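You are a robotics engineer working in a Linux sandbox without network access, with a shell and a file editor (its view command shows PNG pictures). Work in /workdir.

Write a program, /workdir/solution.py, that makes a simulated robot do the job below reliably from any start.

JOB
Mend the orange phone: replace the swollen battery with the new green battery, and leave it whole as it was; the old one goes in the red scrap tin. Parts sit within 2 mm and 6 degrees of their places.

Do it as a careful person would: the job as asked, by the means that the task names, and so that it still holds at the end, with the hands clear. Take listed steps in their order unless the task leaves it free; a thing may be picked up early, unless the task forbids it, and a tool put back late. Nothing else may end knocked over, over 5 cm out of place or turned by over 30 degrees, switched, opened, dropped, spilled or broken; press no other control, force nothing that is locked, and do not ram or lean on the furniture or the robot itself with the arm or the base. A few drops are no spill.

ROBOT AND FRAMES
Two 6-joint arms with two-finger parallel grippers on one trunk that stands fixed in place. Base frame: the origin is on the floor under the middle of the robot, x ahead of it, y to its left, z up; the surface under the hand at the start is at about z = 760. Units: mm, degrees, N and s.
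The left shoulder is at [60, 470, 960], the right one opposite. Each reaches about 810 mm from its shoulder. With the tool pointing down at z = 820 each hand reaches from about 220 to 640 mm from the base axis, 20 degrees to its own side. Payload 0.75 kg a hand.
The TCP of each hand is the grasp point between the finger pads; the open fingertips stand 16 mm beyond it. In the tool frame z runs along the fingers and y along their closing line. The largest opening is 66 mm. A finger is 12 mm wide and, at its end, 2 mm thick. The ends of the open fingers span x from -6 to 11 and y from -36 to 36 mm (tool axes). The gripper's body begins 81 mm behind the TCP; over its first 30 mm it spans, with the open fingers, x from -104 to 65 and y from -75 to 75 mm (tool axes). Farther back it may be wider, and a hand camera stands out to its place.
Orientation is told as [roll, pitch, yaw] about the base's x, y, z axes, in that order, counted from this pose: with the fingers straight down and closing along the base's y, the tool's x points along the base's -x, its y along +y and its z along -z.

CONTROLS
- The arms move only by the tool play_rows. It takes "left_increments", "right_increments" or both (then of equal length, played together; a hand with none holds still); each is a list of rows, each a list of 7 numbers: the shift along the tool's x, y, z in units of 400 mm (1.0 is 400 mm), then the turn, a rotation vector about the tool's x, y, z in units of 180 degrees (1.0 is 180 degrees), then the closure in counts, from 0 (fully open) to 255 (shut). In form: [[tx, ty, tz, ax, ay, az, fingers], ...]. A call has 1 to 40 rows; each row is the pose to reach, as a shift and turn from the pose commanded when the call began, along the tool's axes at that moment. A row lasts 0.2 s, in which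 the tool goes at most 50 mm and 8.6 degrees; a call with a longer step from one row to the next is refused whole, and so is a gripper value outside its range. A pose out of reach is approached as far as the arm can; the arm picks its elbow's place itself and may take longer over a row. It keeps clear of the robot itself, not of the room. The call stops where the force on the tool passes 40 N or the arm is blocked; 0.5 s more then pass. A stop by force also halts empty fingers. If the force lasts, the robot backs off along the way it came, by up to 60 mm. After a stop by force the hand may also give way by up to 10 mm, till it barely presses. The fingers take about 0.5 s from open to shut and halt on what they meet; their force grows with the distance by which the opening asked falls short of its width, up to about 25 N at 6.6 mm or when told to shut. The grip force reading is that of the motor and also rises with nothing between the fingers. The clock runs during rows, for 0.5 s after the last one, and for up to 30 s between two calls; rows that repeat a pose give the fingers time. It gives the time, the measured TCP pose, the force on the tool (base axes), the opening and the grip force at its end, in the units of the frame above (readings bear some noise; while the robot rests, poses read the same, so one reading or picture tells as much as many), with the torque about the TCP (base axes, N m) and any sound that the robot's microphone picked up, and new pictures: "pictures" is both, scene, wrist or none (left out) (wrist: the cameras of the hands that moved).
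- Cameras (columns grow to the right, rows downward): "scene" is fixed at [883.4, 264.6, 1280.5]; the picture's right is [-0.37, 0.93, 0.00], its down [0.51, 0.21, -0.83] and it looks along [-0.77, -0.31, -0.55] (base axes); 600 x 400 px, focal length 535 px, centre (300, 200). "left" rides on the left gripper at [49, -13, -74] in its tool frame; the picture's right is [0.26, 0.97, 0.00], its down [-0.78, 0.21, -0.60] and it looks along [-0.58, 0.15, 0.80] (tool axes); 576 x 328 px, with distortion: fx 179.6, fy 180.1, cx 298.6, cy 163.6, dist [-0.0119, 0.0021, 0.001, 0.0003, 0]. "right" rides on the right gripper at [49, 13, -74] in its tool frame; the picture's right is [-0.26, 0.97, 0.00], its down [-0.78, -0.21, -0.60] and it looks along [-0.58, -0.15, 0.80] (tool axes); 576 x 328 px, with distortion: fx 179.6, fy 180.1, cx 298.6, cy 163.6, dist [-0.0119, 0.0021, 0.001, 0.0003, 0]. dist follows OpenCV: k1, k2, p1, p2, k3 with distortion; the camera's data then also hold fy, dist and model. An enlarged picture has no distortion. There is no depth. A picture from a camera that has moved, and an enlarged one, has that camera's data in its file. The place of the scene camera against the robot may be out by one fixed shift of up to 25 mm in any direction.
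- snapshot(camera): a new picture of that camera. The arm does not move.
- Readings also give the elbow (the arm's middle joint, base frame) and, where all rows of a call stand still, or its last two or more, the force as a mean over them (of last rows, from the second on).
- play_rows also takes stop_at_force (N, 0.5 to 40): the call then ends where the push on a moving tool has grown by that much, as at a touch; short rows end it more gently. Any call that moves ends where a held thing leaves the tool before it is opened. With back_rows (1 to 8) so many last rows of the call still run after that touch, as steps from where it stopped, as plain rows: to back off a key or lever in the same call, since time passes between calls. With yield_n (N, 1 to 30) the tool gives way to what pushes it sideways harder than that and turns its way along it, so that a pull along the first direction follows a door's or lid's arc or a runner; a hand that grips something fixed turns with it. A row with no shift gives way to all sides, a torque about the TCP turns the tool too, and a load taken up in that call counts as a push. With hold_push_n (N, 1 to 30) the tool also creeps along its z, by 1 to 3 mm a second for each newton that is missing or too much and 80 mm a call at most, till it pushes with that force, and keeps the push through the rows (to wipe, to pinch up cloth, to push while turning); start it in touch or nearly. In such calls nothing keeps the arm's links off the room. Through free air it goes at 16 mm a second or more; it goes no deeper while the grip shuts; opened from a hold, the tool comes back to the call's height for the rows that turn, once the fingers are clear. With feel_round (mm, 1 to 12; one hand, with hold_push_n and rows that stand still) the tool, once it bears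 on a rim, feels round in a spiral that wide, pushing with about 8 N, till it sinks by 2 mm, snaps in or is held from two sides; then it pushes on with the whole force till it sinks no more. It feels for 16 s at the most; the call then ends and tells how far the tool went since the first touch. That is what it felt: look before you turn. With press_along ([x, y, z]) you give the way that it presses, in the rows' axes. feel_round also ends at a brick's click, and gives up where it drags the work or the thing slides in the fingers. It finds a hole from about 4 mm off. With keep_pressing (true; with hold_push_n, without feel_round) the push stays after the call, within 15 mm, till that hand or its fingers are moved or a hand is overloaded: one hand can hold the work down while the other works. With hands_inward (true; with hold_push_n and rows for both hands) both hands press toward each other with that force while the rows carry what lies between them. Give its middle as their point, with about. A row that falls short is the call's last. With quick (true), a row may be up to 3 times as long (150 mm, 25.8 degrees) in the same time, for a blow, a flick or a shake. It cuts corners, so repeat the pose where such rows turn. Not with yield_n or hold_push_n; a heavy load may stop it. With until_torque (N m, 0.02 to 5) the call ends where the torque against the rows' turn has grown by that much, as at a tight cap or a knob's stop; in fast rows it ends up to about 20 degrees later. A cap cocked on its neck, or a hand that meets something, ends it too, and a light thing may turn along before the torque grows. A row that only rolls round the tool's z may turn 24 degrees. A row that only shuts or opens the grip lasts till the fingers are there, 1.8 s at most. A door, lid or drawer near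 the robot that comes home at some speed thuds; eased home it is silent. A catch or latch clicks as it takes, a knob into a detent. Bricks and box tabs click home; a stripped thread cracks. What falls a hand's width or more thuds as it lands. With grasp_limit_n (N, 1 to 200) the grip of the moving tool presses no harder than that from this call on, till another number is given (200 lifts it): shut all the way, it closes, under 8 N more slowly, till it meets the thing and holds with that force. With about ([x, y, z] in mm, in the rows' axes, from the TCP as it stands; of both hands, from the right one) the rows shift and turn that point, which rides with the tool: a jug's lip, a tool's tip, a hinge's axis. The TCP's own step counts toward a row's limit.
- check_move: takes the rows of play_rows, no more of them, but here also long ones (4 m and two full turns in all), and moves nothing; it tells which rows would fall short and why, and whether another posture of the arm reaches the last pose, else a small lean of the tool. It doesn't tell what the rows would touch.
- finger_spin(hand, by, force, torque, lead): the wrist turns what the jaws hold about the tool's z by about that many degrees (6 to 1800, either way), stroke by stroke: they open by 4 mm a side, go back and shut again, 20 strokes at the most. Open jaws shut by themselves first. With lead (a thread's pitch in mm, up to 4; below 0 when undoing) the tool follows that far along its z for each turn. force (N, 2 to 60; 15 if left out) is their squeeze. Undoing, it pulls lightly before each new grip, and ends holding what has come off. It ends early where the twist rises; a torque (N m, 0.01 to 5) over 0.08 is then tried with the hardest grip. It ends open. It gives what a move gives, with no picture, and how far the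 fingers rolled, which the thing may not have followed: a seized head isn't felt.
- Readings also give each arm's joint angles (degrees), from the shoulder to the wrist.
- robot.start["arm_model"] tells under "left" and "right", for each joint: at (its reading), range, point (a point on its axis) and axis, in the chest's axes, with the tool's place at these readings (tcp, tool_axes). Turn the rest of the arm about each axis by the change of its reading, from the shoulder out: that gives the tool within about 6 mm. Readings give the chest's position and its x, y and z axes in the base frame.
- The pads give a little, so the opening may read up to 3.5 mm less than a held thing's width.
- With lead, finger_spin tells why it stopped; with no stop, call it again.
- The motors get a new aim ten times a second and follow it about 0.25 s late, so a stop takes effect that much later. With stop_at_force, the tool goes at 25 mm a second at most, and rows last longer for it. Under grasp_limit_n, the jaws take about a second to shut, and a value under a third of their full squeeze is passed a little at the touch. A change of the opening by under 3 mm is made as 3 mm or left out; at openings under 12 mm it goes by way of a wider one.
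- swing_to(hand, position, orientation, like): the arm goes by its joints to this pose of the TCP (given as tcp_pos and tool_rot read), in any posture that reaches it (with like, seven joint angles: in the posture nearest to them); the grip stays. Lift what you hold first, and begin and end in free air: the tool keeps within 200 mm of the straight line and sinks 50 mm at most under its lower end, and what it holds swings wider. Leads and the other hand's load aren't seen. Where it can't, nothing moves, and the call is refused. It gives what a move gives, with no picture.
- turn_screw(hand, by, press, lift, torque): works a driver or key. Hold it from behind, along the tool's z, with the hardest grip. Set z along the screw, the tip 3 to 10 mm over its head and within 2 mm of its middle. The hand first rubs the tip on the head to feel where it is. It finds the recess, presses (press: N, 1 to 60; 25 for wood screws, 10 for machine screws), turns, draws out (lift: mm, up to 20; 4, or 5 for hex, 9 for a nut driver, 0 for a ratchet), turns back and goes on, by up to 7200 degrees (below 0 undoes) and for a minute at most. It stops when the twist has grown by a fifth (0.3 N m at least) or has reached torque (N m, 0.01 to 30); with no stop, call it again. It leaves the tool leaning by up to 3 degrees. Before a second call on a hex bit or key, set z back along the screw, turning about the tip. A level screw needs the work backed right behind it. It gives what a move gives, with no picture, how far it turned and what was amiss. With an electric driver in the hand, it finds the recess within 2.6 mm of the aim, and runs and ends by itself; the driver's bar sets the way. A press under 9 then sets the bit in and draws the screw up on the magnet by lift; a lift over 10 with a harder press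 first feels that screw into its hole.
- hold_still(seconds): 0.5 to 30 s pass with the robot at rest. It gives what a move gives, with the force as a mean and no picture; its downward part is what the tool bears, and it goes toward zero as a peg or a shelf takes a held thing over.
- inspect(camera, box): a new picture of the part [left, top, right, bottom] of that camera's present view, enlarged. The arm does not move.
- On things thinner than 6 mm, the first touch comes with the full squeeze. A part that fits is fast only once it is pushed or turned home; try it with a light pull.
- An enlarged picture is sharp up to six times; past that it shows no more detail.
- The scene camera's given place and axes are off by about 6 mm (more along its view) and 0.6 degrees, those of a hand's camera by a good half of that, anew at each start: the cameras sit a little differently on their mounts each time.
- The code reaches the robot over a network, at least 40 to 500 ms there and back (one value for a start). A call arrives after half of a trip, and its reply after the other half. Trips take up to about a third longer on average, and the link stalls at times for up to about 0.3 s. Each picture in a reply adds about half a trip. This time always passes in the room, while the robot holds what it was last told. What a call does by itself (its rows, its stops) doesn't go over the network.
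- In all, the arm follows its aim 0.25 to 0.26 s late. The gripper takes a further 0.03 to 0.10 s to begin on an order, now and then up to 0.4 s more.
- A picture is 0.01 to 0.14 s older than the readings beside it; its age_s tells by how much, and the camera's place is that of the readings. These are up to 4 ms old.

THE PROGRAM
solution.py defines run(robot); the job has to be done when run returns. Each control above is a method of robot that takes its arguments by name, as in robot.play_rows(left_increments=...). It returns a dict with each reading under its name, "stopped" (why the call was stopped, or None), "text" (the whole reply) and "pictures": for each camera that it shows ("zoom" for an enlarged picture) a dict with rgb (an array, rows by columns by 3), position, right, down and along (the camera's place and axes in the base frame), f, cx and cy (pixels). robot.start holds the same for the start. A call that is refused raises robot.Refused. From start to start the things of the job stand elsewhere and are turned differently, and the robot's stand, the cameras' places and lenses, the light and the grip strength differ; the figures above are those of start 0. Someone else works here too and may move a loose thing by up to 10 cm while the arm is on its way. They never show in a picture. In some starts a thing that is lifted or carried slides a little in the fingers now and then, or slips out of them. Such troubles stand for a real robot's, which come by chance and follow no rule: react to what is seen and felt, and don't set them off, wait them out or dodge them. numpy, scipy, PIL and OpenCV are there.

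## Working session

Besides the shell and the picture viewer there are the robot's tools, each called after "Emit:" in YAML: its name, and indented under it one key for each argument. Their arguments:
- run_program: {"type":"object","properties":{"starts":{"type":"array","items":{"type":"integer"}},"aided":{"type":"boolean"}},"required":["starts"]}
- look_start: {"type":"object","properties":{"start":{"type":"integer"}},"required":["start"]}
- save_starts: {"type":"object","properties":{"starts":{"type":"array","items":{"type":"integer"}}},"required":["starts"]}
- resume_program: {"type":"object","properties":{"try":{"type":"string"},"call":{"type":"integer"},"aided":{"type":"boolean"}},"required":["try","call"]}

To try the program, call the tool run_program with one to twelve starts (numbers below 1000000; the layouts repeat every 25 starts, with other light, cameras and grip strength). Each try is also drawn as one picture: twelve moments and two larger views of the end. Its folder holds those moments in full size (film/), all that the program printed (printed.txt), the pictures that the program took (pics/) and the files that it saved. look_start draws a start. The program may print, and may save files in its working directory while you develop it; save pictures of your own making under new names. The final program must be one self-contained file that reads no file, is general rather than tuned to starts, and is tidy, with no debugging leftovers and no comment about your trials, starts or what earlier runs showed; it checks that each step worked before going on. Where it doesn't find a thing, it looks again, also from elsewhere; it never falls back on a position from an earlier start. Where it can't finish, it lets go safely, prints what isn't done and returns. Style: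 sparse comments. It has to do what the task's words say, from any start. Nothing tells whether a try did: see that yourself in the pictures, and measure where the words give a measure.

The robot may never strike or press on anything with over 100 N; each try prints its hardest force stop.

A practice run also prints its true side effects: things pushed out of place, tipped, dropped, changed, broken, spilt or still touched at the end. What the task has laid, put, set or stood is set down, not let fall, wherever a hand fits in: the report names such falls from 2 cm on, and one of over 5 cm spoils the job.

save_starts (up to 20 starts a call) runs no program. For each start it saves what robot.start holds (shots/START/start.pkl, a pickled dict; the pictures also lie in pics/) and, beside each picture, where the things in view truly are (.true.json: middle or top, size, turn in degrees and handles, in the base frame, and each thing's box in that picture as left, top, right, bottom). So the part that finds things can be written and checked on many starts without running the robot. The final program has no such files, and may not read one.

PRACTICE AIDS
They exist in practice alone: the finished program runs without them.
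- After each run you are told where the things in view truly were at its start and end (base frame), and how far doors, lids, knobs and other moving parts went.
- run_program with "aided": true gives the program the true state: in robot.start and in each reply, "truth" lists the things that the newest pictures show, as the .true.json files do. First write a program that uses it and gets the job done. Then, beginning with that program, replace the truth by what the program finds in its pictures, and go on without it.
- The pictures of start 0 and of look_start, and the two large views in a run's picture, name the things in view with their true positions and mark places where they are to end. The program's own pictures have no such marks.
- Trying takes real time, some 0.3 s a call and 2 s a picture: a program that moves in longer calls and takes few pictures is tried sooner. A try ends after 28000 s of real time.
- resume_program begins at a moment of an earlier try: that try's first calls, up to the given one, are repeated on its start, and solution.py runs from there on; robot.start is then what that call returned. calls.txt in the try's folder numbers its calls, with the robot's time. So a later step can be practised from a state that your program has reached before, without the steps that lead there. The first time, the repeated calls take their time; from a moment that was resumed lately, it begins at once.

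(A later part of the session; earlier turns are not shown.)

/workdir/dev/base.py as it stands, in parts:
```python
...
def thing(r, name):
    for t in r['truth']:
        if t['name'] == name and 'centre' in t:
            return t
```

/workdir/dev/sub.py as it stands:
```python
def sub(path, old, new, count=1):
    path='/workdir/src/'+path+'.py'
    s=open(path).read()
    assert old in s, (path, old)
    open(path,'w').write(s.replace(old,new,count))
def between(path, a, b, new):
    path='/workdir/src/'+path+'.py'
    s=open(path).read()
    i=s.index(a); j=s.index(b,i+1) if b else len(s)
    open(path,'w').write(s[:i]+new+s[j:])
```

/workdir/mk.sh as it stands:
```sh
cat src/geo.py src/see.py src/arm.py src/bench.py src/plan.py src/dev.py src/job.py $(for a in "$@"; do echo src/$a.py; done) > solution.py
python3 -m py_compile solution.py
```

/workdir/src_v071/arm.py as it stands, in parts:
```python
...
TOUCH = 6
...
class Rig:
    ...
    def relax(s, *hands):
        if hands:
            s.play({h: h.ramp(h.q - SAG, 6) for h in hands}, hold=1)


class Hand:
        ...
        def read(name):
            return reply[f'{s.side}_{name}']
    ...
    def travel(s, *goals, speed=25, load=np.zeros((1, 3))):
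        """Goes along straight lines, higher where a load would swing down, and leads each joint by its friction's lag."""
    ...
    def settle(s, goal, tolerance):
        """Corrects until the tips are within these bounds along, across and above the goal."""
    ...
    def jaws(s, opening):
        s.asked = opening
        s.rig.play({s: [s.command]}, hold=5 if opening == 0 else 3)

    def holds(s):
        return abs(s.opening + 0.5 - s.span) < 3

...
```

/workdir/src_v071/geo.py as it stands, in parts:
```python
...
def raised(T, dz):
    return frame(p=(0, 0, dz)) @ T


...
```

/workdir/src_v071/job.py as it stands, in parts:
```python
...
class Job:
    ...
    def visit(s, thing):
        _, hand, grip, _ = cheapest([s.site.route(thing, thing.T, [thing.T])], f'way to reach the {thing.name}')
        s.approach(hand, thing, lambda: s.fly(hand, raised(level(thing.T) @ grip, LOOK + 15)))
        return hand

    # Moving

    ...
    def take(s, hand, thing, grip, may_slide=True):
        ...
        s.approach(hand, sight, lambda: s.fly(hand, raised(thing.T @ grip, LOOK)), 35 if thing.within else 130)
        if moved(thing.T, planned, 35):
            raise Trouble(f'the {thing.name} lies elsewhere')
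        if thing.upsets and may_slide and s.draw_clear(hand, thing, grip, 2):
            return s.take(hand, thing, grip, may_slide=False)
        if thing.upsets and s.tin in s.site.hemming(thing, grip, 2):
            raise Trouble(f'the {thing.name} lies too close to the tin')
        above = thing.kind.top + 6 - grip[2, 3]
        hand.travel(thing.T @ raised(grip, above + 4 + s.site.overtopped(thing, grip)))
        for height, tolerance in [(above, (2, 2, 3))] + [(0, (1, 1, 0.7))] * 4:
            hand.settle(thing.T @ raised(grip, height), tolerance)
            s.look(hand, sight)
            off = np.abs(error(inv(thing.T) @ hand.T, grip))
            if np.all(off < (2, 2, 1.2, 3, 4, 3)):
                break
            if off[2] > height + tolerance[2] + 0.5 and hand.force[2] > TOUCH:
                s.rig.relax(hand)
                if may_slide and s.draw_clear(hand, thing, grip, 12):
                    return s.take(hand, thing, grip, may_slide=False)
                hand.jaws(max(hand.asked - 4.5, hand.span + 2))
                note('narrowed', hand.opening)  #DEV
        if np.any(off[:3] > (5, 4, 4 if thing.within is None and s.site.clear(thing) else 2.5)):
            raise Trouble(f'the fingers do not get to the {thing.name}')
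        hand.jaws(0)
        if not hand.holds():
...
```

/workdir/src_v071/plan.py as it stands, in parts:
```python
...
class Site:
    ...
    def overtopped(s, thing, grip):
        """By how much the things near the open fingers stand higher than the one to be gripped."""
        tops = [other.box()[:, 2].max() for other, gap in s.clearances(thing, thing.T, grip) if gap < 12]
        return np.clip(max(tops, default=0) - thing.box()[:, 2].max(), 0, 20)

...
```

```bash
cd /workdir && n=$(grep -n "passed its limit" runs/072_start149/log.txt | head -1 | cut -d: -f1); sed -n "$((n-62)),$((n+22))p" runs/072_start149/log.txt | cut -c1-260
```

```text
   narrowed 60.1
   left settled 0 [-1.1 -2. 3.4] [-0.7 0.6 1. ] F [-10.1 3.8 24.9]
   #226 left zoom old at [ 355.1 302.5 755.8 1.4 0.1 -104.8] tip [ 1.7 -0.9 4.7 -0.2 -0.3 90.9] 0.79
   narrowed 55.0
   left settled 0 [ 0.1 -2.5 3.3] [-0.7 -0.2 0.9] F [-5.8 0.9 14.9]
   #230 left zoom old at [ 354.6 302.3 756.5 1.1 0. -105. ] tip [ 2.2 0.6 4.2 -0.2 -0.3 90.7] 0.77
   narrowed 55.2
   left settled 0 [ 0.4 -2.4 2.7] [-0.5 0. 0.9] F [-0.8 1. 11.1]
   #234 left zoom old at [ 354.8 302.5 756.2 1.3 -0.3 -104.9] tip [ 2.7 0.4 4.6 -0.1 0.1 90.5] 0.71
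   narrowed 55.2
Trouble: the fingers do not get to the swollen battery
   at call 236 [('left', array([354.3, 299.9, 761.2]), 55.2, array([0.4, 1. , 0.5])), ('right', array([ 299.4, -280.4,  966.1]), 66.0, array([ 2.3,  2. , -0. ]))]
   truth: phone [387, 14, 767] y255 t0 | new [488, 154, 779] y4 t0 | door [407, 293, 762] y257 t0 | old [352, 304, 776] y254 t158
   #241 left wide old at [ 354.9 304.8 757.7 0.1 0.3 -104.1] tip [ 4.4 0.4 61.3 -0.9 10.1 89.2] [[1.15, 0.99]]
   #242 left zoom old at [ 354.7 304.9 757.5 1.7 2.6 -104.3] tip [ 2. 2.3 61.7 -3.2 11.7 89. ] 0.99
   scrapped 134.91 -2.55
   fetch swollen battery left [ 0. 0. 2.5 -0. 10. 90. ] 2.2
   #245 left wide old at [ 355.3 303.6 757.5 -0.2 0.5 -104.4] tip [ 0.4 -1.1 49.3 1.7 8.2 90.1] [[1.15, 1.0]]
   #246 left zoom old at [ 354.9 303.6 757.6 0.5 3.5 -104.1] tip [-2.2 -0.2 49.2 -1.3 8.8 89.4] 0.96
   left settled 1 [ 1.6 -1.8 0.9] [-0.2 0. -0.1] F [-2.4 0.7 0.6]
   #249 left zoom old at [ 352.8 302.2 758.9 0.8 1.4 -104.7] tip [ 0.3 3.4 10.7 1.8 10.3 90.8] 0.92
   left settled 2 [ 0.9 -0.1 -0.6] [-0. 0.1 0.1] F [-0.5 -0.5 3. ]
   #252 left zoom old at [ 352.2 302.5 759. 0.8 1.2 -104.7] tip [ 0.3 1.6 1.8 0.1 10.1 90.2] 0.85
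   #254 left zoom old at [ 351.8 301.8 759. 1.3 1.7 -104.7] tip [ 0. 1.4 1.7 -0.4 10.7 90. ] 0.98
   #257 left held old at [ 360. 154.2 796.4 0.1 -0.2 -109.6] tip [ 0.1 1.3 1.4 -0.1 10.7 90.1] 1.0
   #257 left wide tin at [361.3 148. 759.4 -0.2 -2.1 13.6] tip [ 2.6 5.4 38.4 -1.3 12.4 -33.4] [[0.57, 1.0]]
   #258 left held old at [ 359.9 154.2 796.3 0.1 -0.1 -109.4] tip [ 0.1 1.4 1.5 -0.3 10.7 89.9] 1.0
   #258 left zoom tin at [361.4 147.9 759.5 -0.3 -2. 13.6] tip [ 2.5 5.5 38.2 -1.2 12.4 -33.3] 0.99
   #261 left held old at [ 361.5 145.6 795.8 -0. -0.7 -106.8] tip [ 0. 1.4 1.5 0.2 10.7 90.2] 1.0
   left lowered 4 [ 0.4 -0.2 12.2 0.3 -0.2 0.8] F [-1.6 1.8 9.4]
   #271 left wide old at [ 364.9 147.8 762.8 0.2 0.4 -105.9] tip [ 1.3 0.2 55.5 -0.4 10.6 89.9] [[1.16, 1.0]]
   #272 left zoom old at [ 364.9 147.8 762.2 0.5 2.3 -105.5] tip [-0.6 0.5 56.1 -2.3 11. 89.2] 1.0
   #273 left wide tin at [362. 147. 759.5 -0.5 -2.3 13.6] tip [ 4.5 -1.8 58.6 -0.7 12.7 -29.6] [[0.72, 0.99]]
   #274 left zoom tin at [362.2 146.8 760. -0.2 -2.1 13.5] tip [ 4.2 -1.3 58.1 -0.8 12.4 -29.6] 1.0
   scrapped -12.25 2.13
== fit the new battery  (call 275, t 407.7)
   truth: phone [387, 14, 767] y255 t0 | new [488, 154, 779] y4 t0 | door [407, 293, 762] y257 t0 | old [363, 151, 767] y251 t179
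CHECKPOINT stepfitbattery 275
   fetch new battery left [0. 0. 1.6 0. 0. 0. ] 0.1
   #278 left wide new at [489.4 151. 775. -0.1 -0.5 8.3] tip [-0.6 4.3 44.5 -0.1 0.9 -3.6] [[0.95, 0.99], [0.63, 0.5]]
   #279 left zoom new at [489.2 150.8 775.4 -0.2 -1.4 8. ] tip [ 0.2 4.4 44.1 -0.1 1.8 -3.3] 0.99
   left settled 4 [-0.5 2. -2.5] [0.3 0.2 0. ] F [ 0.9 -0.5 -2.3]
   #285 left zoom new at [488. 149.9 776.2 -0.2 -2.1 7.8] tip [0.8 2.7 7.8 0.4 0.8 0.2] 0.82
   left settled 4 [ 0.6 -0.5 0.7] [ 0.1 -0. 0. ] F [-3.4 3.2 -0.6]
   #290 left zoom new at [487.4 149.5 776.2 -0.3 -2.1 7.7] tip [ 1.3 -0.1 2.2 0.2 -0. 0.1] 0.83
   #292 left zoom new at [487.4 149.5 776.4 -0.3 -2. 7.5] tip [ 1.3 -0.1 2.1 0.2 -0.2 0.1] 0.81
   #295 left held new at [323.1 286. 802.1 -0.8 -0.1 67.9] tip [ 1.5 -0. 2.1 0. 0.5 0.1] 0.92
   left lowered 5 [ 1.8 -0.4 12.1 -0.3 -0.4 0.3] F [-0.6 -0.4 11.5]
   #306 left wide new at [323.9 290.8 759.2 -0.4 -0.5 68.2] tip [-2.5 -1.4 60.2 -1.1 1.9 -0.2] [[1.08, 1.0], [0.78, 0.4]]
   #307 left zoom new at [323.9 290.7 759.2 -0.8 -0.7 68.4] tip [-2.2 -1.9 60.1 -0.6 2.1 -0.4] 1.0
   #310 left wide new at [314.8 296.8 754.3 0.3 0. 67.9] tip [ 15.6 -11.4 55.4 -0.5 33.4 0. ] [[1.04, 0.99]]
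   #311 left zoom new at [314.9 296.8 754.4 0.6 -0.9 67.8] tip [ 16.4 -11.1 55.1 -0.8 34.3 -0. ] 1.0
   left settled 1 [-1.4 1.1 -1.1] [-0.3 0.5 -0.2] F [ 0.8 -0.2 0.9]
   #314 left zoom new at [316. 295.1 754.8 0.8 -1.2 67.5] tip [19.7 3. 9.5 0.1 33.9 0.2] 0.96
   left settled 1 [0.3 3.7 0.3] [-0. 1.2 0.6] F [-8.5 6.2 18.4]
   #317 left zoom new at [316.5 294.8 754.9 1. -1.4 67.6] tip [20.4 4.3 4.5 1.2 33.5 1.3] 0.99
   left settled 0 [ 0.6 4.1 -0.1] [-0.1 1.1 0.6] F [-8.6 8.4 23.4]
   #319 left zoom new at [316.6 295. 754.7 1.2 -1.4 67.5] tip [20.4 4.1 4.5 1. 33.6 1.1] 0.99
   left settled 0 [0.2 3.7 0.1] [-0.2 0.9 0.6] F [-11.7 9.4 27.2]
   #321 left zoom new at [316.7 295. 754.7 1.5 -1.4 67.6] tip [20.1 3.8 4.5 0.6 33.2 0.2] 0.99
   left settled 0 [0. 3.4 0.2] [-0. 0.5 -0. ] F [-15.2 12.4 32.4]
   #323 left zoom new at [316.8 294.8 754.8 1.7 -1.5 67.6] tip [20.1 3.6 4.5 0.2 33.1 0. ] 0.99
#324 t467.3 left at [322.7 314.3 760.3] lag [0.  0.  0.6] F [-15.7  12.8  32.1] q [  9.4  24.5 128.   43.4  46.3  41.2] aim [0. 0. 0. 0. 0. 0.] open 43.9 ['stopped in row 1 (left hand): the force on the tool passed its limit at 62 N (the readings are from afte
Trouble: stopped in row 1 (left hand): the force on the tool passed its limit at 62 N (the readings are from after the stop); the commanded pose is now the measured one
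   at call 324 [('left', array([322.7, 314.3, 760.3]), 43.9, array([-15.7,  12.8,  32.1])), ('right', array([ 299.2, -280.7,  966.4]), 66.0, array([ 1.9,  1.8, -0.3]))]
   truth: phone [387, 14, 767] y255 t0 | new [488, 154, 779] y4 t0 | door [407, 293, 762] y257 t0 | old [363, 151, 767] y251 t179
   fetch new battery left [ 0. 0. 2.5 0. 10. 0. ] 0.01
   #332 left wide new at [316.2 289.9 758.7 -0.4 -0.5 68. ] tip [ 5.4 5.3 42.8 2.9 9. 0.2] [[1.01, 1.0]]
   #333 left zoom new at [316.2 289.9 758.6 -1. -1.3 68.2] tip [ 6. 4.9 42.9 3.5 9.8 0.1] 1.0
   left settled 2 [ 0.1 0.8 -0.6] [0. 0.1 0. ] F [-2.4 1.8 1.3]
   #337 left zoom new at [314.5 288.3 759.2 -1.1 -1.2 68. ] tip [ 2.2 -0.3 10. 0.2 9.9 0.3] 0.96
   left settled 2 [ 0.2 -0.1 -0.7] [ 0.1 -0.1 0. ] F [1.9 0.7 7.2]
   #340 left zoom new at [314.3 287.9 759.2 -1.3 -1.2 67.8] tip [ 0.7 -0.1 1.8 0.1 9.8 0.2] 0.96
   #342 left zoom new at [311.8 289.1 759.6 -1.3 -1.2 67.8] tip [ 0.7 -0. 1.4 0.6 9.8 0.2] 0.91
   #345 left held new at [316.5 290.9 795.5 1. -0.2 67.9] tip [ 0.7 -0.1 1.5 0. 10.1 0.1] 0.91
   left lowered 4 [ 1.5 -1. 11.1 -0. -0.5 -0.1] F [-2.8 1.9 12.1]
   #355 left wide new at [323. 291.4 758.9 -0.3 0.1 67.9] tip [-0.9 3.3 59.6 -0.3 9.8 -0.2] [[1.05, 0.99], [0.76, 0.53], [0.76, 0.41]]
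   #356 left zoom new at [323.1 291.4 758.8 -0.7 -1. 68. ] tip [ 0.3 2.8 59.7 0.2 11. -0.2] 1.0
   #359 left wide new at [316.5 295. 754.1 0.4 0. 67.4] tip [19.6 -4. 53.4 0.1 33.2 0.6] [[1.05, 0.99]]
   #360 left zoom new at [316.4 295. 754.4 1.4 -1.2 67.4] tip [20.7 -3.1 52.7 -1.1 34.5 -0.1] 1.0
   left settled 2 [-1.4 1.6 -0.5] [0.1 0.3 0.1] F [-0.5 0.6 -1.8]
   #364 left zoom new at [320.1 292.4 754.6 1.7 -1.3 66.3] tip [19.5 6.4 10.2 0.1 33.2 1.2] 1.0
   left settled 2 [ 0.3 -0.2 0.7] [ 0. -0.1 0.3] F [-3.9 4.9 10.6]
   #367 left zoom new at [320.6 291.6 755.1 2. -1.5 66.4] tip [20.8 0.6 4.6 -0.4 33.2 0. ] 1.0
   #369 left zoom new at [319.5 290.2 755.3 1.7 -1.6 66.4] tip [21.9 -0.1 4.1 0.3 33.5 0.3] 1.0
```

View /workdir/runs/072_start149/film.png

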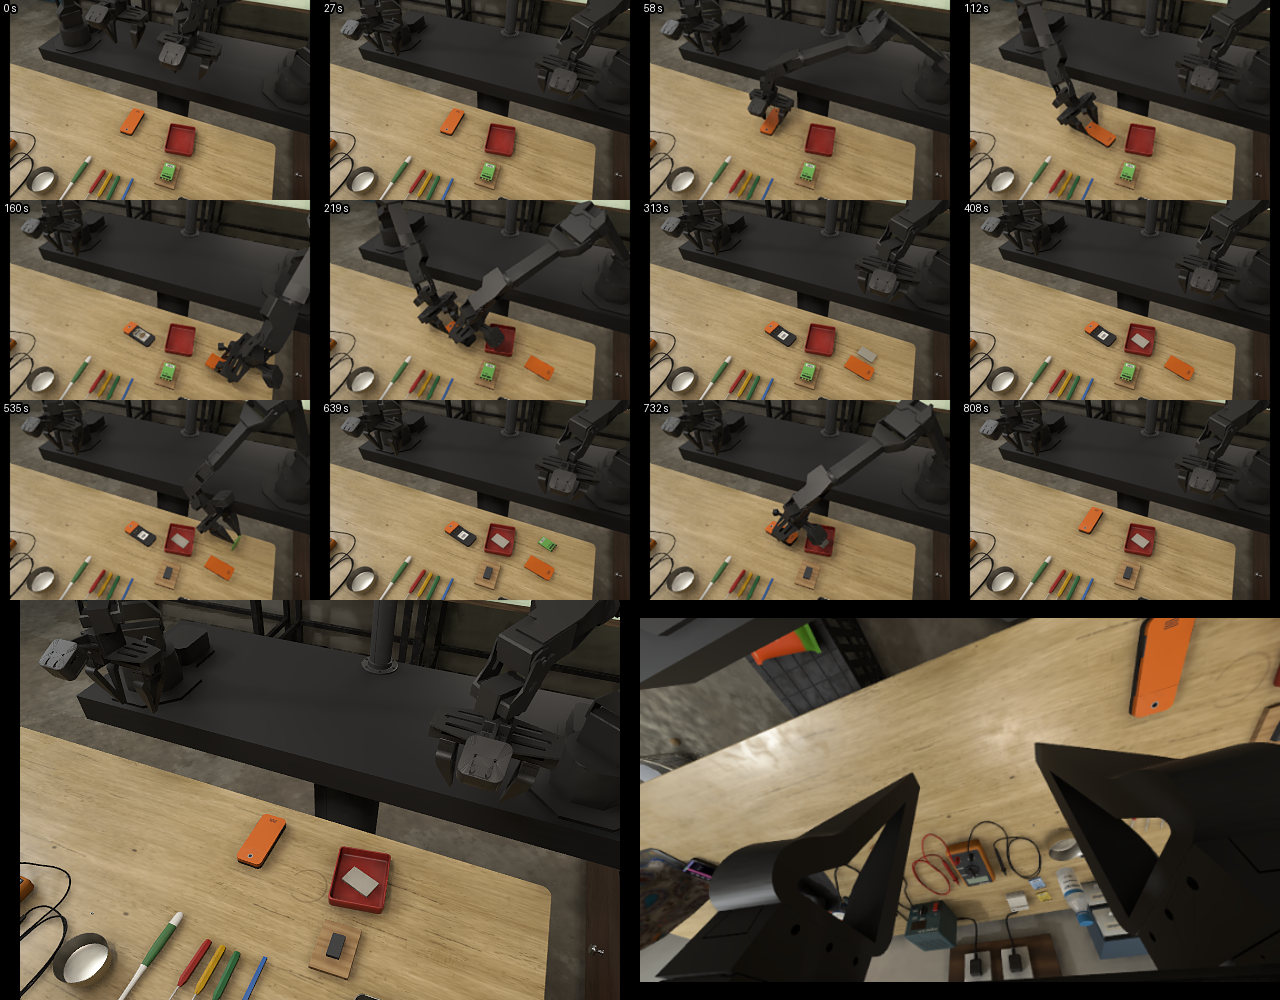

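```bash
cd /workdir && python3 - <<'E'
exec(open('/workdir/dev/sub.py').read())
sub('job',"""        hand.travel(thing.T @ raised(grip, above + 4 + s.site.overtopped(thing, grip)))
        for height, tolerance in [(above, (2, 2, 3))] + [(0, (1, 1, 0.7))] * 4:
            hand.settle(""","""        hover = above + 4 + s.site.overtopped(thing, grip)
        for height, tolerance in [(above, (2, 2, 3))] + [(0, (1, 1, 0.7))] * 4:
            if hover:
                hand.travel(thing.T @ raised(grip, hover))
            hand.settle(""")
sub('job',"""            if off[2] > height + tolerance[2] + 0.5 and hand.force[2] > TOUCH:
""","""            hover = off[2] + 2 if hand.force[2] > TOUCH else 0
            if hover and off[2] > height + tolerance[2] + 0.5:
""")
sub('job',"""{thing.name}')
        hand.jaws(0)
        if not hand.holds():""","""{thing.name}')
        if hand.force[2] > 2 * TOUCH:
            s.rig.relax(hand)
        hand.jaws(0)
        if not hand.holds():""")
E
sed -n '/def take/,/def release/p' src/job.py; sh mk.sh x8
```

```text
    def take(s, hand, thing, grip, may_slide=True):
        sight = s.phone if thing is s.door and thing.within is s.phone else thing
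        planned, hand.span = thing.T, thing.kind.span(grip)
        hand.asked = hand.span + PLAY
        s.approach(hand, sight, lambda: s.fly(hand, raised(thing.T @ grip, LOOK)), 35 if thing.within else 130)
        if moved(thing.T, planned, 35):
            raise Trouble(f'the {thing.name} lies elsewhere')
        if thing.upsets and may_slide and s.draw_clear(hand, thing, grip, 2):
            return s.take(hand, thing, grip, may_slide=False)
        if thing.upsets and s.tin in s.site.hemming(thing, grip, 2):
            raise Trouble(f'the {thing.name} lies too close to the tin')
        above = thing.kind.top + 6 - grip[2, 3]
        hover = above + 4 + s.site.overtopped(thing, grip)
        for height, tolerance in [(above, (2, 2, 3))] + [(0, (1, 1, 0.7))] * 4:
            if hover:
                hand.travel(thing.T @ raised(grip, hover))
            hand.settle(thing.T @ raised(grip, height), tolerance)
            s.look(hand, sight)
            off = np.abs(error(inv(thing.T) @ hand.T, grip))
            if np.all(off < (2, 2, 1.2, 3, 4, 3)):
                break
            hover = off[2] + 2 if hand.force[2] > TOUCH else 0
            if hover and off[2] > height + tolerance[2] + 0.5:
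                s.rig.relax(hand)
                if may_slide and s.draw_clear(hand, thing, grip, 12):
                    return s.take(hand, thing, grip, may_slide=False)
                hand.jaws(max(hand.asked - 4.5, hand.span + 2))
                note('narrowed', hand.opening)  #DEV
        if np.any(off[:3] > (5, 4, 4 if thing.within is None and s.site.clear(thing) else 2.5)):
            raise Trouble(f'the fingers do not get to the {thing.name}')
        if hand.force[2] > 2 * TOUCH:
            s.rig.relax(hand)
        hand.jaws(0)
        if not hand.holds():
            raise Trouble(f'the fingers missed the {thing.name}')
        s.look(hand, sight)

    def release(s, hand):
```

Emit:
run_program:
  starts: [152,154,155,156,157,159,160,161]
  aided: true

```text
start 152: the program ran to its end; ended at 688 s after 382 calls; force stops 0; side effects: none; picture: runs/073_start152/film.png
truly, at the start (base frame, mm): orange phone middle [379.0, 154.0, 767.0], turned -57.0 degrees; new green battery middle [327.0, 46.0, 779.0], turned -109.0 degrees; orange battery door middle [367.0, 146.0, 772.0], turned -57.0 degrees; red scrap tin top [391.0, 320.0, 764.0], turned -116.0 degrees; battery rest middle [327.0, 46.0, 768.0], turned -109.0 degrees; red scrap tin middle [391.0, 320.0, 771.0], turned -116.0 degrees; flat screwdriver middle [612.0, 26.0, 765.0], turned 4.0 degrees; star screwdriver middle [612.0, -2.0, 765.0], turned 1.0 degrees; cross-head screwdriver middle [612.0, -30.0, 765.0], turned -2.0 degrees; plastic pry tool middle [610.0, 65.0, 762.0], turned 2.0 degrees; cleaning brush middle [620.0, -95.0, 768.0], turned 0.0 degrees; scrap circuit board middle [607.0, 367.0, 765.0], turned -87.0 degrees; scrap tray middle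 [610.0, 310.0, 775.0], turned -87.0 degrees; scrap circuit board middle [610.0, 311.0, 765.0], turned -87.0 degrees; scrap circuit board middle [613.0, 255.0, 765.0], turned -87.0 degrees
truly, at the end (base frame, mm): orange phone middle [436.0, 61.0, 767.0], turned 172.0 degrees; new green battery middle [432.0, 122.0, 770.0], turned 165.0 degrees; orange battery door middle [365.0, 155.0, 762.0], turned 172.0 degrees; swollen battery middle [389.0, 320.0, 767.0], turned 95.0 degrees; red scrap tin top [391.0, 320.0, 764.0], turned -116.0 degrees; red scrap tin middle [391.0, 320.0, 771.0], turned -116.0 degrees; battery rest middle [327.0, 46.0, 768.0], turned -109.0 degrees; red test lead plug middle [595.0, -406.0, 797.0], turned -90.0 degrees; multimeter dial middle [648.0, -390.0, 794.0], turned to 0.0 degrees (shut 0.0, open 100.0); cleaning brush middle [620.0, -95.0, 768.0], turned 0.0 degrees; black test lead middle [660.0, -282.0, 765.0]; small steel dish middle [650.0, -175.0, 774.0], turned -90.0 degrees; multimeter middle [650.0, -390.0, 775.0], turned -90.0 degrees; cross-head screwdriver middle [612.0, -30.0, 765.0], turned -2.0 degrees; plastic pry tool middle [610.0, 65.0, 762.0], turned 2.0 degrees; black test probe middle [686.0, -324.0, 766.0], turned 0.0 degrees
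truly, parts that move: multimeter dial turns from 0 (shut) to 100 (open) degrees: 0 at the start, 0 to 0 on the way, 0 at the end
Trouble: injected drop of the door
Trouble: injected drop of the door
Trouble: injected drop of the new battery
Trouble: stopped in row 7 (left hand): the held thing left the tool; the commanded pose is now the measured one
Trouble: injected drop of the new battery
Trouble: the new battery lies elsewhere
Trouble: the new battery does not stay put
Trouble: the new battery lies elsewhere
Trouble: the new battery is not where it was
Trouble: the new battery does not stay put
Trouble: the new battery does not stay put
Trouble: the new battery lies elsewhere
Trouble: the new battery does not stay put
Trouble: the new battery lies elsewhere
Not done: fit the new battery, refit the door, put the phone back

start 154: the program ran to its end; ended at 990 s after 633 calls; force stops 0; side effects: none; picture: runs/073_start154/film.png
truly, at the start (base frame, mm): orange phone middle [425.0, 42.0, 767.0], turned -72.0 degrees; new green battery middle [408.0, -69.0, 779.0], turned -75.0 degrees; orange battery door middle [410.0, 37.0, 772.0], turned -72.0 degrees; red scrap tin top [464.0, 205.0, 764.0], turned -100.0 degrees; battery rest middle [408.0, -69.0, 768.0], turned -75.0 degrees; red scrap tin middle [464.0, 205.0, 771.0], turned -100.0 degrees; flat screwdriver middle [612.0, -74.0, 765.0], turned 4.0 degrees; star screwdriver middle [612.0, -102.0, 765.0], turned 1.0 degrees; cross-head screwdriver middle [612.0, -130.0, 765.0], turned -2.0 degrees; scrap tray middle [610.0, 210.0, 775.0], turned -87.0 degrees; scrap circuit board middle [610.0, 211.0, 765.0], turned -87.0 degrees; scrap circuit board middle [613.0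, 155.0, 765.0], turned -87.0 degrees; scrap circuit board middle [607.0, 267.0, 765.0], turned -87.0 degrees; plastic pry tool middle [610.0, -35.0, 762.0], turned 2.0 degrees; cleaning brush middle [620.0, -195.0, 768.0], turned 0.0 degrees; small steel dish middle [650.0, -275.0, 774.0], turned -90.0 degrees
truly, at the end (base frame, mm): orange phone middle [428.0, 39.0, 767.0], turned -72.0 degrees; orange battery door middle [413.0, 34.0, 772.0], turned -72.0 degrees; swollen battery middle [465.0, 206.0, 767.0], turned -160.0 degrees; red scrap tin top [464.0, 205.0, 764.0], turned -100.0 degrees; battery rest middle [408.0, -69.0, 768.0], turned -75.0 degrees; red scrap tin middle [464.0, 205.0, 771.0], turned -100.0 degrees; cleaning brush middle [620.0, -195.0, 768.0], turned 0.0 degrees; cross-head screwdriver middle [612.0, -130.0, 765.0], turned -2.0 degrees; scrap circuit board middle [607.0, 267.0, 765.0], turned -87.0 degrees; black test lead plug middle [595.0, -474.0, 797.0], turned -90.0 degrees; scrap tray middle [610.0, 210.0, 775.0], turned -87.0 degrees; scrap circuit board middle [610.0, 211.0, 765.0], turned -87.0 degrees; star screwdriver middle [612.0, -102.0, 765.0], turned 1.0 degrees; small steel dish middle [650.0, -275.0, 774.0], turned -90.0 degrees; red test lead plug middle [595.0, -506.0, 797.0], turned -90.0 degrees; flat screwdriver middle [612.0, -74.0, 765.0], turned 4.0 degrees
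truly, parts that move: multimeter dial turns from 0 (shut) to 100 (open) degrees: 0 at the start, 0 to 0 on the way, 0 at the end; kitchen scale tare button slides from 0 (shut) to 2 (open) mm: -0 at the start, -0 to -0 on the way, -0 at the end
Trouble: injected drop of the phone
Trouble: injected drop of the door
Trouble: injected drop of the swollen battery
Trouble: injected drop of the swollen battery
Trouble: stopped in row 16 (right hand): the held thing left the tool; the commanded pose is now the measured one
Trouble: the new battery lies elsewhere
Trouble: injected drop of the new battery
Trouble: injected drop of the door
Trouble: the door is not where it was
Trouble: injected drop of the door
Trouble: stopped in row 7 (left hand): the held thing left the tool; the commanded pose is now the measured one
Trouble: stopped in row 1 (left hand): the held thing left the tool; the commanded pose is now the measured one
Trouble: stopped in row 16 (left hand): the held thing left the tool; the commanded pose is now the measured one
Done.

start 155: the program ran to its end; ended at 825 s after 488 calls; force stops 0; side effects: none; picture: runs/073_start155/film.png
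truly, at the start (base frame, mm): orange phone middle [435.0, 28.0, 767.0], turned -78.0 degrees; new green battery middle [402.0, -73.0, 779.0], turned -110.0 degrees; orange battery door middle [420.0, 25.0, 772.0], turned -78.0 degrees; red scrap tin top [409.0, 131.0, 764.0], turned 7.0 degrees; red scrap tin middle [409.0, 131.0, 771.0], turned 7.0 degrees; battery rest middle [402.0, -73.0, 768.0], turned -110.0 degrees; scrap circuit board middle [613.0, 155.0, 765.0], turned -87.0 degrees; scrap tray middle [610.0, 210.0, 775.0], turned -87.0 degrees; scrap circuit board middle [610.0, 211.0, 765.0], turned -87.0 degrees; scrap circuit board middle [607.0, 267.0, 765.0], turned -87.0 degrees; flat screwdriver middle [612.0, -74.0, 765.0], turned 4.0 degrees; star screwdriver middle [612.0, -102.0, 765.0], turned 1.0 degrees; cross-head screwdriver middle [612.0, -130.0, 765.0], turned -2.0 degrees; plastic pry tool middle [610.0, -35.0, 762.0], turned 2.0 degrees
truly, at the end (base frame, mm): orange phone middle [436.0, 27.0, 767.0], turned -78.0 degrees; orange battery door middle [421.0, 23.0, 772.0], turned -77.0 degrees; swollen battery middle [391.0, 121.0, 767.0], turned 129.0 degrees; red scrap tin top [409.0, 131.0, 764.0], turned 7.0 degrees; battery rest middle [402.0, -73.0, 768.0], turned -110.0 degrees; red scrap tin middle [409.0, 131.0, 771.0], turned 7.0 degrees; scrap circuit board middle [607.0, 267.0, 765.0], turned -87.0 degrees; cross-head screwdriver middle [612.0, -130.0, 765.0], turned -2.0 degrees; scrap tray middle [610.0, 210.0, 775.0], turned -87.0 degrees; scrap circuit board middle [610.0, 211.0, 765.0], turned -87.0 degrees; cleaning brush middle [620.0, -195.0, 768.0], turned 0.0 degrees; star screwdriver middle [612.0, -102.0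, 765.0], turned 1.0 degrees; scrap circuit board middle [613.0, 155.0, 765.0], turned -87.0 degrees; small steel dish middle [650.0, -275.0, 774.0], turned -90.0 degrees; plastic pry tool middle [610.0, -35.0, 762.0], turned 2.0 degrees; black test lead plug middle [595.0, -474.0, 797.0], turned -90.0 degrees
truly, parts that move: kitchen scale tare button slides from 0 (shut) to 2 (open) mm: -0 at the start, -0 to -0 on the way, -0 at the end
Trouble: injected drop of the phone
Trouble: injected drop of the swollen battery
Trouble: stopped in row 4 (right hand): the held thing left the tool; the commanded pose is now the measured one
Trouble: the new battery is not where it was
Trouble: injected drop of the new battery
Trouble: the new battery is not where it was
Trouble: injected drop of the new battery
Trouble: stopped in row 3 (left hand): the held thing left the tool; the commanded pose is now the measured one
Trouble: injected drop of the door
Done.

start 156: the program ran to its end; ended at 741 s after 558 calls; force stops 0; side effects: none; picture: runs/073_start156/film.png
truly, at the start (base frame, mm): orange phone middle [345.0, 34.0, 767.0], turned -99.0 degrees; new green battery middle [451.0, -84.0, 779.0], turned -80.0 degrees; orange battery door middle [330.0, 36.0, 772.0], turned -99.0 degrees; red scrap tin top [417.0, 211.0, 764.0], turned 151.0 degrees; red scrap tin middle [417.0, 211.0, 771.0], turned 151.0 degrees; battery rest middle [451.0, -84.0, 768.0], turned -80.0 degrees; scrap tray middle [610.0, 210.0, 775.0], turned -87.0 degrees; scrap circuit board middle [613.0, 155.0, 765.0], turned -87.0 degrees; scrap circuit board middle [610.0, 211.0, 765.0], turned -87.0 degrees; scrap circuit board middle [607.0, 267.0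, 765.0], turned -87.0 degrees; flat screwdriver middle [612.0, -74.0, 765.0], turned 4.0 degrees; star screwdriver middle [612.0, -102.0, 765.0], turned 1.0 degrees; plastic pry tool middle [610.0, -35.0, 762.0], turned 2.0 degrees; cross-head screwdriver middle [612.0, -130.0, 765.0], turned -2.0 degrees
truly, at the end (base frame, mm): orange phone middle [345.0, 34.0, 767.0], turned -99.0 degrees; orange battery door middle [330.0, 36.0, 772.0], turned -100.0 degrees; swollen battery middle [408.0, 211.0, 767.0], turned 120.0 degrees; red scrap tin top [417.0, 211.0, 764.0], turned 151.0 degrees; red scrap tin middle [417.0, 211.0, 771.0], turned 151.0 degrees; battery rest middle [451.0, -84.0, 768.0], turned -80.0 degrees; cleaning brush middle [620.0, -195.0, 768.0], turned 0.0 degrees; cross-head screwdriver middle [612.0, -130.0, 765.0], turned -2.0 degrees; scrap circuit board middle [607.0, 267.0, 765.0], turned -87.0 degrees; black test lead plug middle [595.0, -474.0, 797.0], turned -90.0 degrees; scrap tray middle [610.0, 210.0, 775.0], turned -87.0 degrees; scrap circuit board middle [610.0, 211.0, 765.0], turned -87.0 degrees; star screwdriver middle [612.0, -102.0, 765.0], turned 1.0 degrees; small steel dish middle [650.0, -275.0, 774.0], turned -90.0 degrees; red test lead plug middle [595.0, -506.0, 797.0], turned -90.0 degrees; flat screwdriver middle [612.0, -74.0, 765.0], turned 4.0 degrees
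truly, parts that move: kitchen scale tare button slides from 0 (shut) to 2 (open) mm: -0 at the start, -0 to -0 on the way, -0 at the end; multimeter dial turns from 0 (shut) to 100 (open) degrees: 0 at the start, 0 to 0 on the way, 0 at the end
Trouble: injected drop of the door
Trouble: injected drop of the door
Trouble: injected drop of the swollen battery
Trouble: injected drop of the new battery
Trouble: injected drop of the new battery
Trouble: injected drop of the door
Trouble: injected drop of the door
Done.

start 157: the program ran to its end; ended at 843 s after 515 calls; force stops 0; side effects: none; picture: runs/073_start157/film.png
truly, at the start (base frame, mm): orange phone middle [330.0, 47.0, 767.0], turned -75.0 degrees; new green battery middle [466.0, -98.0, 779.0], turned -114.0 degrees; orange battery door middle [315.0, 43.0, 772.0], turned -75.0 degrees; red scrap tin top [469.0, 219.0, 764.0], turned -84.0 degrees; red scrap tin middle [469.0, 219.0, 771.0], turned -84.0 degrees; battery rest middle [466.0, -98.0, 768.0], turned -114.0 degrees; scrap circuit board middle [607.0, 267.0, 765.0], turned -87.0 degrees; scrap tray middle [610.0, 210.0, 775.0], turned -87.0 degrees; scrap circuit board middle [610.0, 211.0, 765.0], turned -87.0 degrees; scrap circuit board middle [613.0, 155.0, 765.0], turned -87.0 degrees; star screwdriver middle [612.0, -102.0, 765.0], turned 1.0 degrees; flat screwdriver middle [612.0, -74.0, 765.0], turned 4.0 degrees; cross-head screwdriver middle [612.0, -130.0, 765.0], turned -2.0 degrees; plastic pry tool middle [610.0, -35.0, 762.0], turned 2.0 degrees; cleaning brush middle [620.0, -195.0, 768.0], turned 0.0 degrees
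truly, at the end (base frame, mm): orange phone middle [332.0, 48.0, 767.0], turned -75.0 degrees; orange battery door middle [317.0, 44.0, 772.0], turned -75.0 degrees; swollen battery middle [469.0, 218.0, 767.0], turned 127.0 degrees; red scrap tin top [469.0, 219.0, 764.0], turned -84.0 degrees; red scrap tin middle [469.0, 219.0, 771.0], turned -84.0 degrees; battery rest middle [466.0, -98.0, 768.0], turned -114.0 degrees; scrap tray middle [610.0, 210.0, 775.0], turned -87.0 degrees; scrap circuit board middle [610.0, 211.0, 765.0], turned -87.0 degrees; scrap circuit board middle [607.0, 267.0, 765.0], turned -87.0 degrees; scrap circuit board middle [613.0, 155.0, 765.0], turned -87.0 degrees; cleaning brush middle [620.0, -195.0, 768.0], turned 0.0 degrees; black test lead plug middle [595.0, -474.0, 797.0], turned -90.0 degrees; star screwdriver middle [612.0, -102.0, 765.0], turned 1.0 degrees; small steel dish middle [650.0, -275.0, 774.0], turned -90.0 degrees; red test lead plug middle [595.0, -506.0, 797.0], turned -90.0 degrees; flat screwdriver middle [612.0, -74.0, 765.0], turned 4.0 degrees
Trouble: injected drop of the door
Trouble: injected drop of the new battery
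Trouble: injected drop of the new battery
Trouble: injected drop of the door
Trouble: injected drop of the door
Trouble: injected drop of the phone
Done.

start 159: the program ran to its end; ended at 719 s after 518 calls; force stops 0; side effects: none; picture: runs/073_start159/film.png
truly, at the start (base frame, mm): orange phone middle [381.0, 163.0, 767.0], turned -66.0 degrees; new green battery middle [343.0, 48.0, 779.0], turned -62.0 degrees; orange battery door middle [367.0, 157.0, 772.0], turned -66.0 degrees; red scrap tin top [400.0, 299.0, 764.0], turned -75.0 degrees; battery rest middle [343.0, 48.0, 768.0], turned -62.0 degrees; red scrap tin middle [400.0, 299.0, 771.0], turned -75.0 degrees; flat screwdriver middle [562.0, -24.0, 765.0], turned 4.0 degrees; star screwdriver middle [562.0, -52.0, 765.0], turned 1.0 degrees; cross-head screwdriver middle [562.0, -80.0, 765.0], turned -2.0 degrees; plastic pry tool middle [560.0, 15.0, 762.0], turned 2.0 degrees; cleaning brush middle [570.0, -145.0, 768.0], turned 0.0 degrees; scrap circuit board middle [557.0, 317.0, 765.0], turned -87.0 degrees; scrap tray middle [560.0, 260.0, 775.0], turned -87.0 degrees; scrap circuit board middle [560.0, 261.0, 765.0], turned -87.0 degrees; scrap circuit board middle [563.0, 205.0, 765.0], turned -87.0 degrees; small steel dish middle [600.0, -225.0, 774.0], turned -90.0 degrees
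truly, at the end (base frame, mm): orange phone middle [384.0, 161.0, 767.0], turned -66.0 degrees; orange battery door middle [370.0, 155.0, 772.0], turned -66.0 degrees; swollen battery middle [401.0, 289.0, 767.0], turned 136.0 degrees; red scrap tin top [400.0, 299.0, 764.0], turned -75.0 degrees; red scrap tin middle [400.0, 299.0, 771.0], turned -75.0 degrees; battery rest middle [343.0, 49.0, 768.0], turned -62.0 degrees; scrap circuit board middle [557.0, 317.0, 765.0], turned -87.0 degrees; scrap tray middle [560.0, 260.0, 775.0], turned -87.0 degrees; scrap circuit board middle [560.0, 261.0, 765.0], turned -87.0 degrees; black test lead plug middle [545.0, -424.0, 797.0], turned -90.0 degrees; scrap circuit board middle [563.0, 205.0, 765.0], turned -87.0 degrees; red test lead plug middle [545.0, -456.0, 797.0], turned -90.0 degrees; cleaning brush middle [570.0, -145.0, 768.0], turned 0.0 degrees; small steel dish middle [600.0, -225.0, 774.0], turned -90.0 degrees; black test lead middle [610.0, -332.0, 765.0]; cross-head screwdriver middle [562.0, -80.0, 765.0], turned -2.0 degrees
truly, parts that move: multimeter dial turns from 0 (shut) to 100 (open) degrees: 0 at the start, 0 to 0 on the way, 0 at the end; kitchen scale tare button slides from 0 (shut) to 2 (open) mm: -0 at the start, -0 to -0 on the way, -0 at the end
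Trouble: injected drop of the door
Trouble: injected drop of the door
Trouble: injected drop of the swollen battery
Trouble: injected drop of the new battery
Trouble: the fingers do not get to the new battery
Trouble: injected drop of the new battery
Trouble: injected drop of the phone
Done.

start 160: the program ran to its end; ended at 552 s after 307 calls; force stops 0; side effects: none; picture: runs/073_start160/film.png
truly, at the start (base frame, mm): orange phone middle [422.0, 70.0, 767.0], turned -136.0 degrees; new green battery middle [393.0, -68.0, 779.0], turned -70.0 degrees; orange battery door middle [411.0, 81.0, 772.0], turned -136.0 degrees; red scrap tin top [433.0, 219.0, 764.0], turned -81.0 degrees; battery rest middle [393.0, -68.0, 768.0], turned -70.0 degrees; flat screwdriver middle [612.0, -74.0, 765.0], turned 4.0 degrees; star screwdriver middle [612.0, -102.0, 765.0], turned 1.0 degrees; cross-head screwdriver middle [612.0, -130.0, 765.0], turned -2.0 degrees; red scrap tin middle [433.0, 219.0, 771.0], turned -81.0 degrees; plastic pry tool middle [610.0, -35.0, 762.0], turned 2.0 degrees; cleaning brush middle [620.0, -195.0, 768.0], turned 0.0 degrees; scrap circuit board middle [613.0, 155.0, 765.0], turned -87.0 degrees; small steel dish middle [650.0, -275.0, 774.0], turned -90.0 degrees; scrap tray middle [610.0, 210.0, 775.0], turned -87.0 degrees; scrap circuit board middle [610.0, 211.0, 765.0], turned -87.0 degrees; scrap circuit board middle [607.0, 267.0, 765.0], turned -87.0 degrees
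truly, at the end (base frame, mm): orange phone middle [298.0, -5.0, 767.0], turned -155.0 degrees; new green battery middle [393.0, -68.0, 779.0], turned -70.0 degrees; orange battery door middle [417.0, 71.0, 762.0], turned -173.0 degrees; swollen battery middle [392.0, 139.0, 775.0], turned 161.0 degrees; red scrap tin top [433.0, 219.0, 764.0], turned -81.0 degrees; red scrap tin middle [433.0, 219.0, 771.0], turned -81.0 degrees; battery rest middle [393.0, -68.0, 768.0], turned -70.0 degrees; cleaning brush middle [620.0, -195.0, 768.0], turned 0.0 degrees; cross-head screwdriver middle [612.0, -130.0, 765.0], turned -2.0 degrees; black test lead plug middle [595.0, -474.0, 797.0], turned -90.0 degrees; star screwdriver middle [612.0, -102.0, 765.0], turned 1.0 degrees; small steel dish middle [650.0, -275.0, 774.0], turned -90.0 degrees; flat screwdriver middle [612.0, -74.0, 765.0], turned 4.0 degrees; scrap circuit board middle [607.0, 267.0, 765.0], turned -87.0 degrees; black test lead middle [660.0, -382.0, 765.0]; scrap tray middle [610.0, 210.0, 775.0], turned -87.0 degrees
truly, parts that move: kitchen scale tare button slides from 0 (shut) to 2 (open) mm: -0 at the start, -0 to -0 on the way, -0 at the end
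Trouble: injected drop of the phone
Trouble: injected drop of the door
Trouble: injected drop of the door
Trouble: injected drop of the swollen battery
Trouble: the swollen battery is not where it was
Trouble: the fingers missed the swollen battery
Trouble: the fingers missed the swollen battery
Trouble: the swollen battery is not where it was
Trouble: the left hand cannot reach there
Trouble: the swollen battery is not where it was
Trouble: the swollen battery is not where it was
Trouble: the swollen battery is not where it was
Trouble: the left hand cannot reach there
Trouble: the swollen battery is not where it was
Trouble: the left hand cannot reach there
Not done: put the swollen battery in the tin, fit the new battery, refit the door, put the phone back

start 161: the program ran to its end; ended at 544 s after 284 calls; force stops 0; side effects: none; picture: runs/073_start161/film.png
truly, at the start (base frame, mm): orange phone middle [343.0, 28.0, 767.0], turned -82.0 degrees; new green battery middle [438.0, -92.0, 779.0], turned -102.0 degrees; orange battery door middle [328.0, 25.0, 772.0], turned -82.0 degrees; red scrap tin top [387.0, 179.0, 764.0], turned -176.0 degrees; battery rest middle [438.0, -92.0, 768.0], turned -102.0 degrees; red scrap tin middle [387.0, 179.0, 771.0], turned -176.0 degrees; flat screwdriver middle [612.0, -74.0, 765.0], turned 4.0 degrees; star screwdriver middle [612.0, -102.0, 765.0], turned 1.0 degrees; cross-head screwdriver middle [612.0, -130.0, 765.0], turned -2.0 degrees; plastic pry tool middle [610.0, -35.0, 762.0], turned 2.0 degrees; cleaning brush middle [620.0, -195.0, 768.0], turned 0.0 degrees; scrap circuit board middle [613.0, 155.0, 765.0], turned -87.0 degrees; scrap tray middle [610.0, 210.0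, 775.0], turned -87.0 degrees; scrap circuit board middle [610.0, 211.0, 765.0], turned -87.0 degrees; scrap circuit board middle [607.0, 267.0, 765.0], turned -87.0 degrees; small steel dish middle [650.0, -275.0, 774.0], turned -90.0 degrees
truly, at the end (base frame, mm): orange phone middle [353.0, 17.0, 767.0], turned -180.0 degrees; new green battery middle [438.0, -92.0, 779.0], turned -102.0 degrees; orange battery door middle [440.0, 46.0, 762.0], turned 159.0 degrees; swollen battery middle [382.0, 119.0, 791.0], turned -87.0 degrees; red scrap tin top [387.0, 179.0, 764.0], turned -176.0 degrees; red scrap tin middle [387.0, 179.0, 771.0], turned -176.0 degrees; battery rest middle [438.0, -92.0, 768.0], turned -102.0 degrees; scrap circuit board middle [607.0, 267.0, 765.0], turned -87.0 degrees; scrap tray middle [610.0, 210.0, 775.0], turned -87.0 degrees; cleaning brush middle [620.0, -195.0, 768.0], turned 0.0 degrees; scrap circuit board middle [610.0, 211.0, 765.0], turned -87.0 degrees; scrap circuit board middle [613.0, 155.0, 765.0], turned -87.0 degrees; black test lead plug middle [595.0, -474.0, 797.0], turned -90.0 degrees; small steel dish middle [650.0, -275.0, 774.0], turned -90.0 degrees; red test lead plug middle [595.0, -506.0, 797.0], turned -90.0 degrees; black test lead middle [660.0, -382.0, 765.0]
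truly, parts that move: kitchen scale tare button slides from 0 (shut) to 2 (open) mm: -0 at the start, -0 to -0 on the way, -0 at the end
Trouble: injected drop of the door
Trouble: injected drop of the swollen battery
Trouble: injected drop of the swollen battery
Trouble: the swollen battery is not where it was
Trouble: the swollen battery is not where it was
Trouble: the swollen battery is not where it was
Trouble: the swollen battery is not where it was
Trouble: the swollen battery is not where it was
Trouble: the swollen battery is not where it was
Trouble: the swollen battery is not where it was
Trouble: the swollen battery is not where it was
Trouble: the swollen battery is not where it was
Trouble: the swollen battery is not where it was
Not done: put the swollen battery in the tin, fit the new battery, refit the door, put the phone back
```

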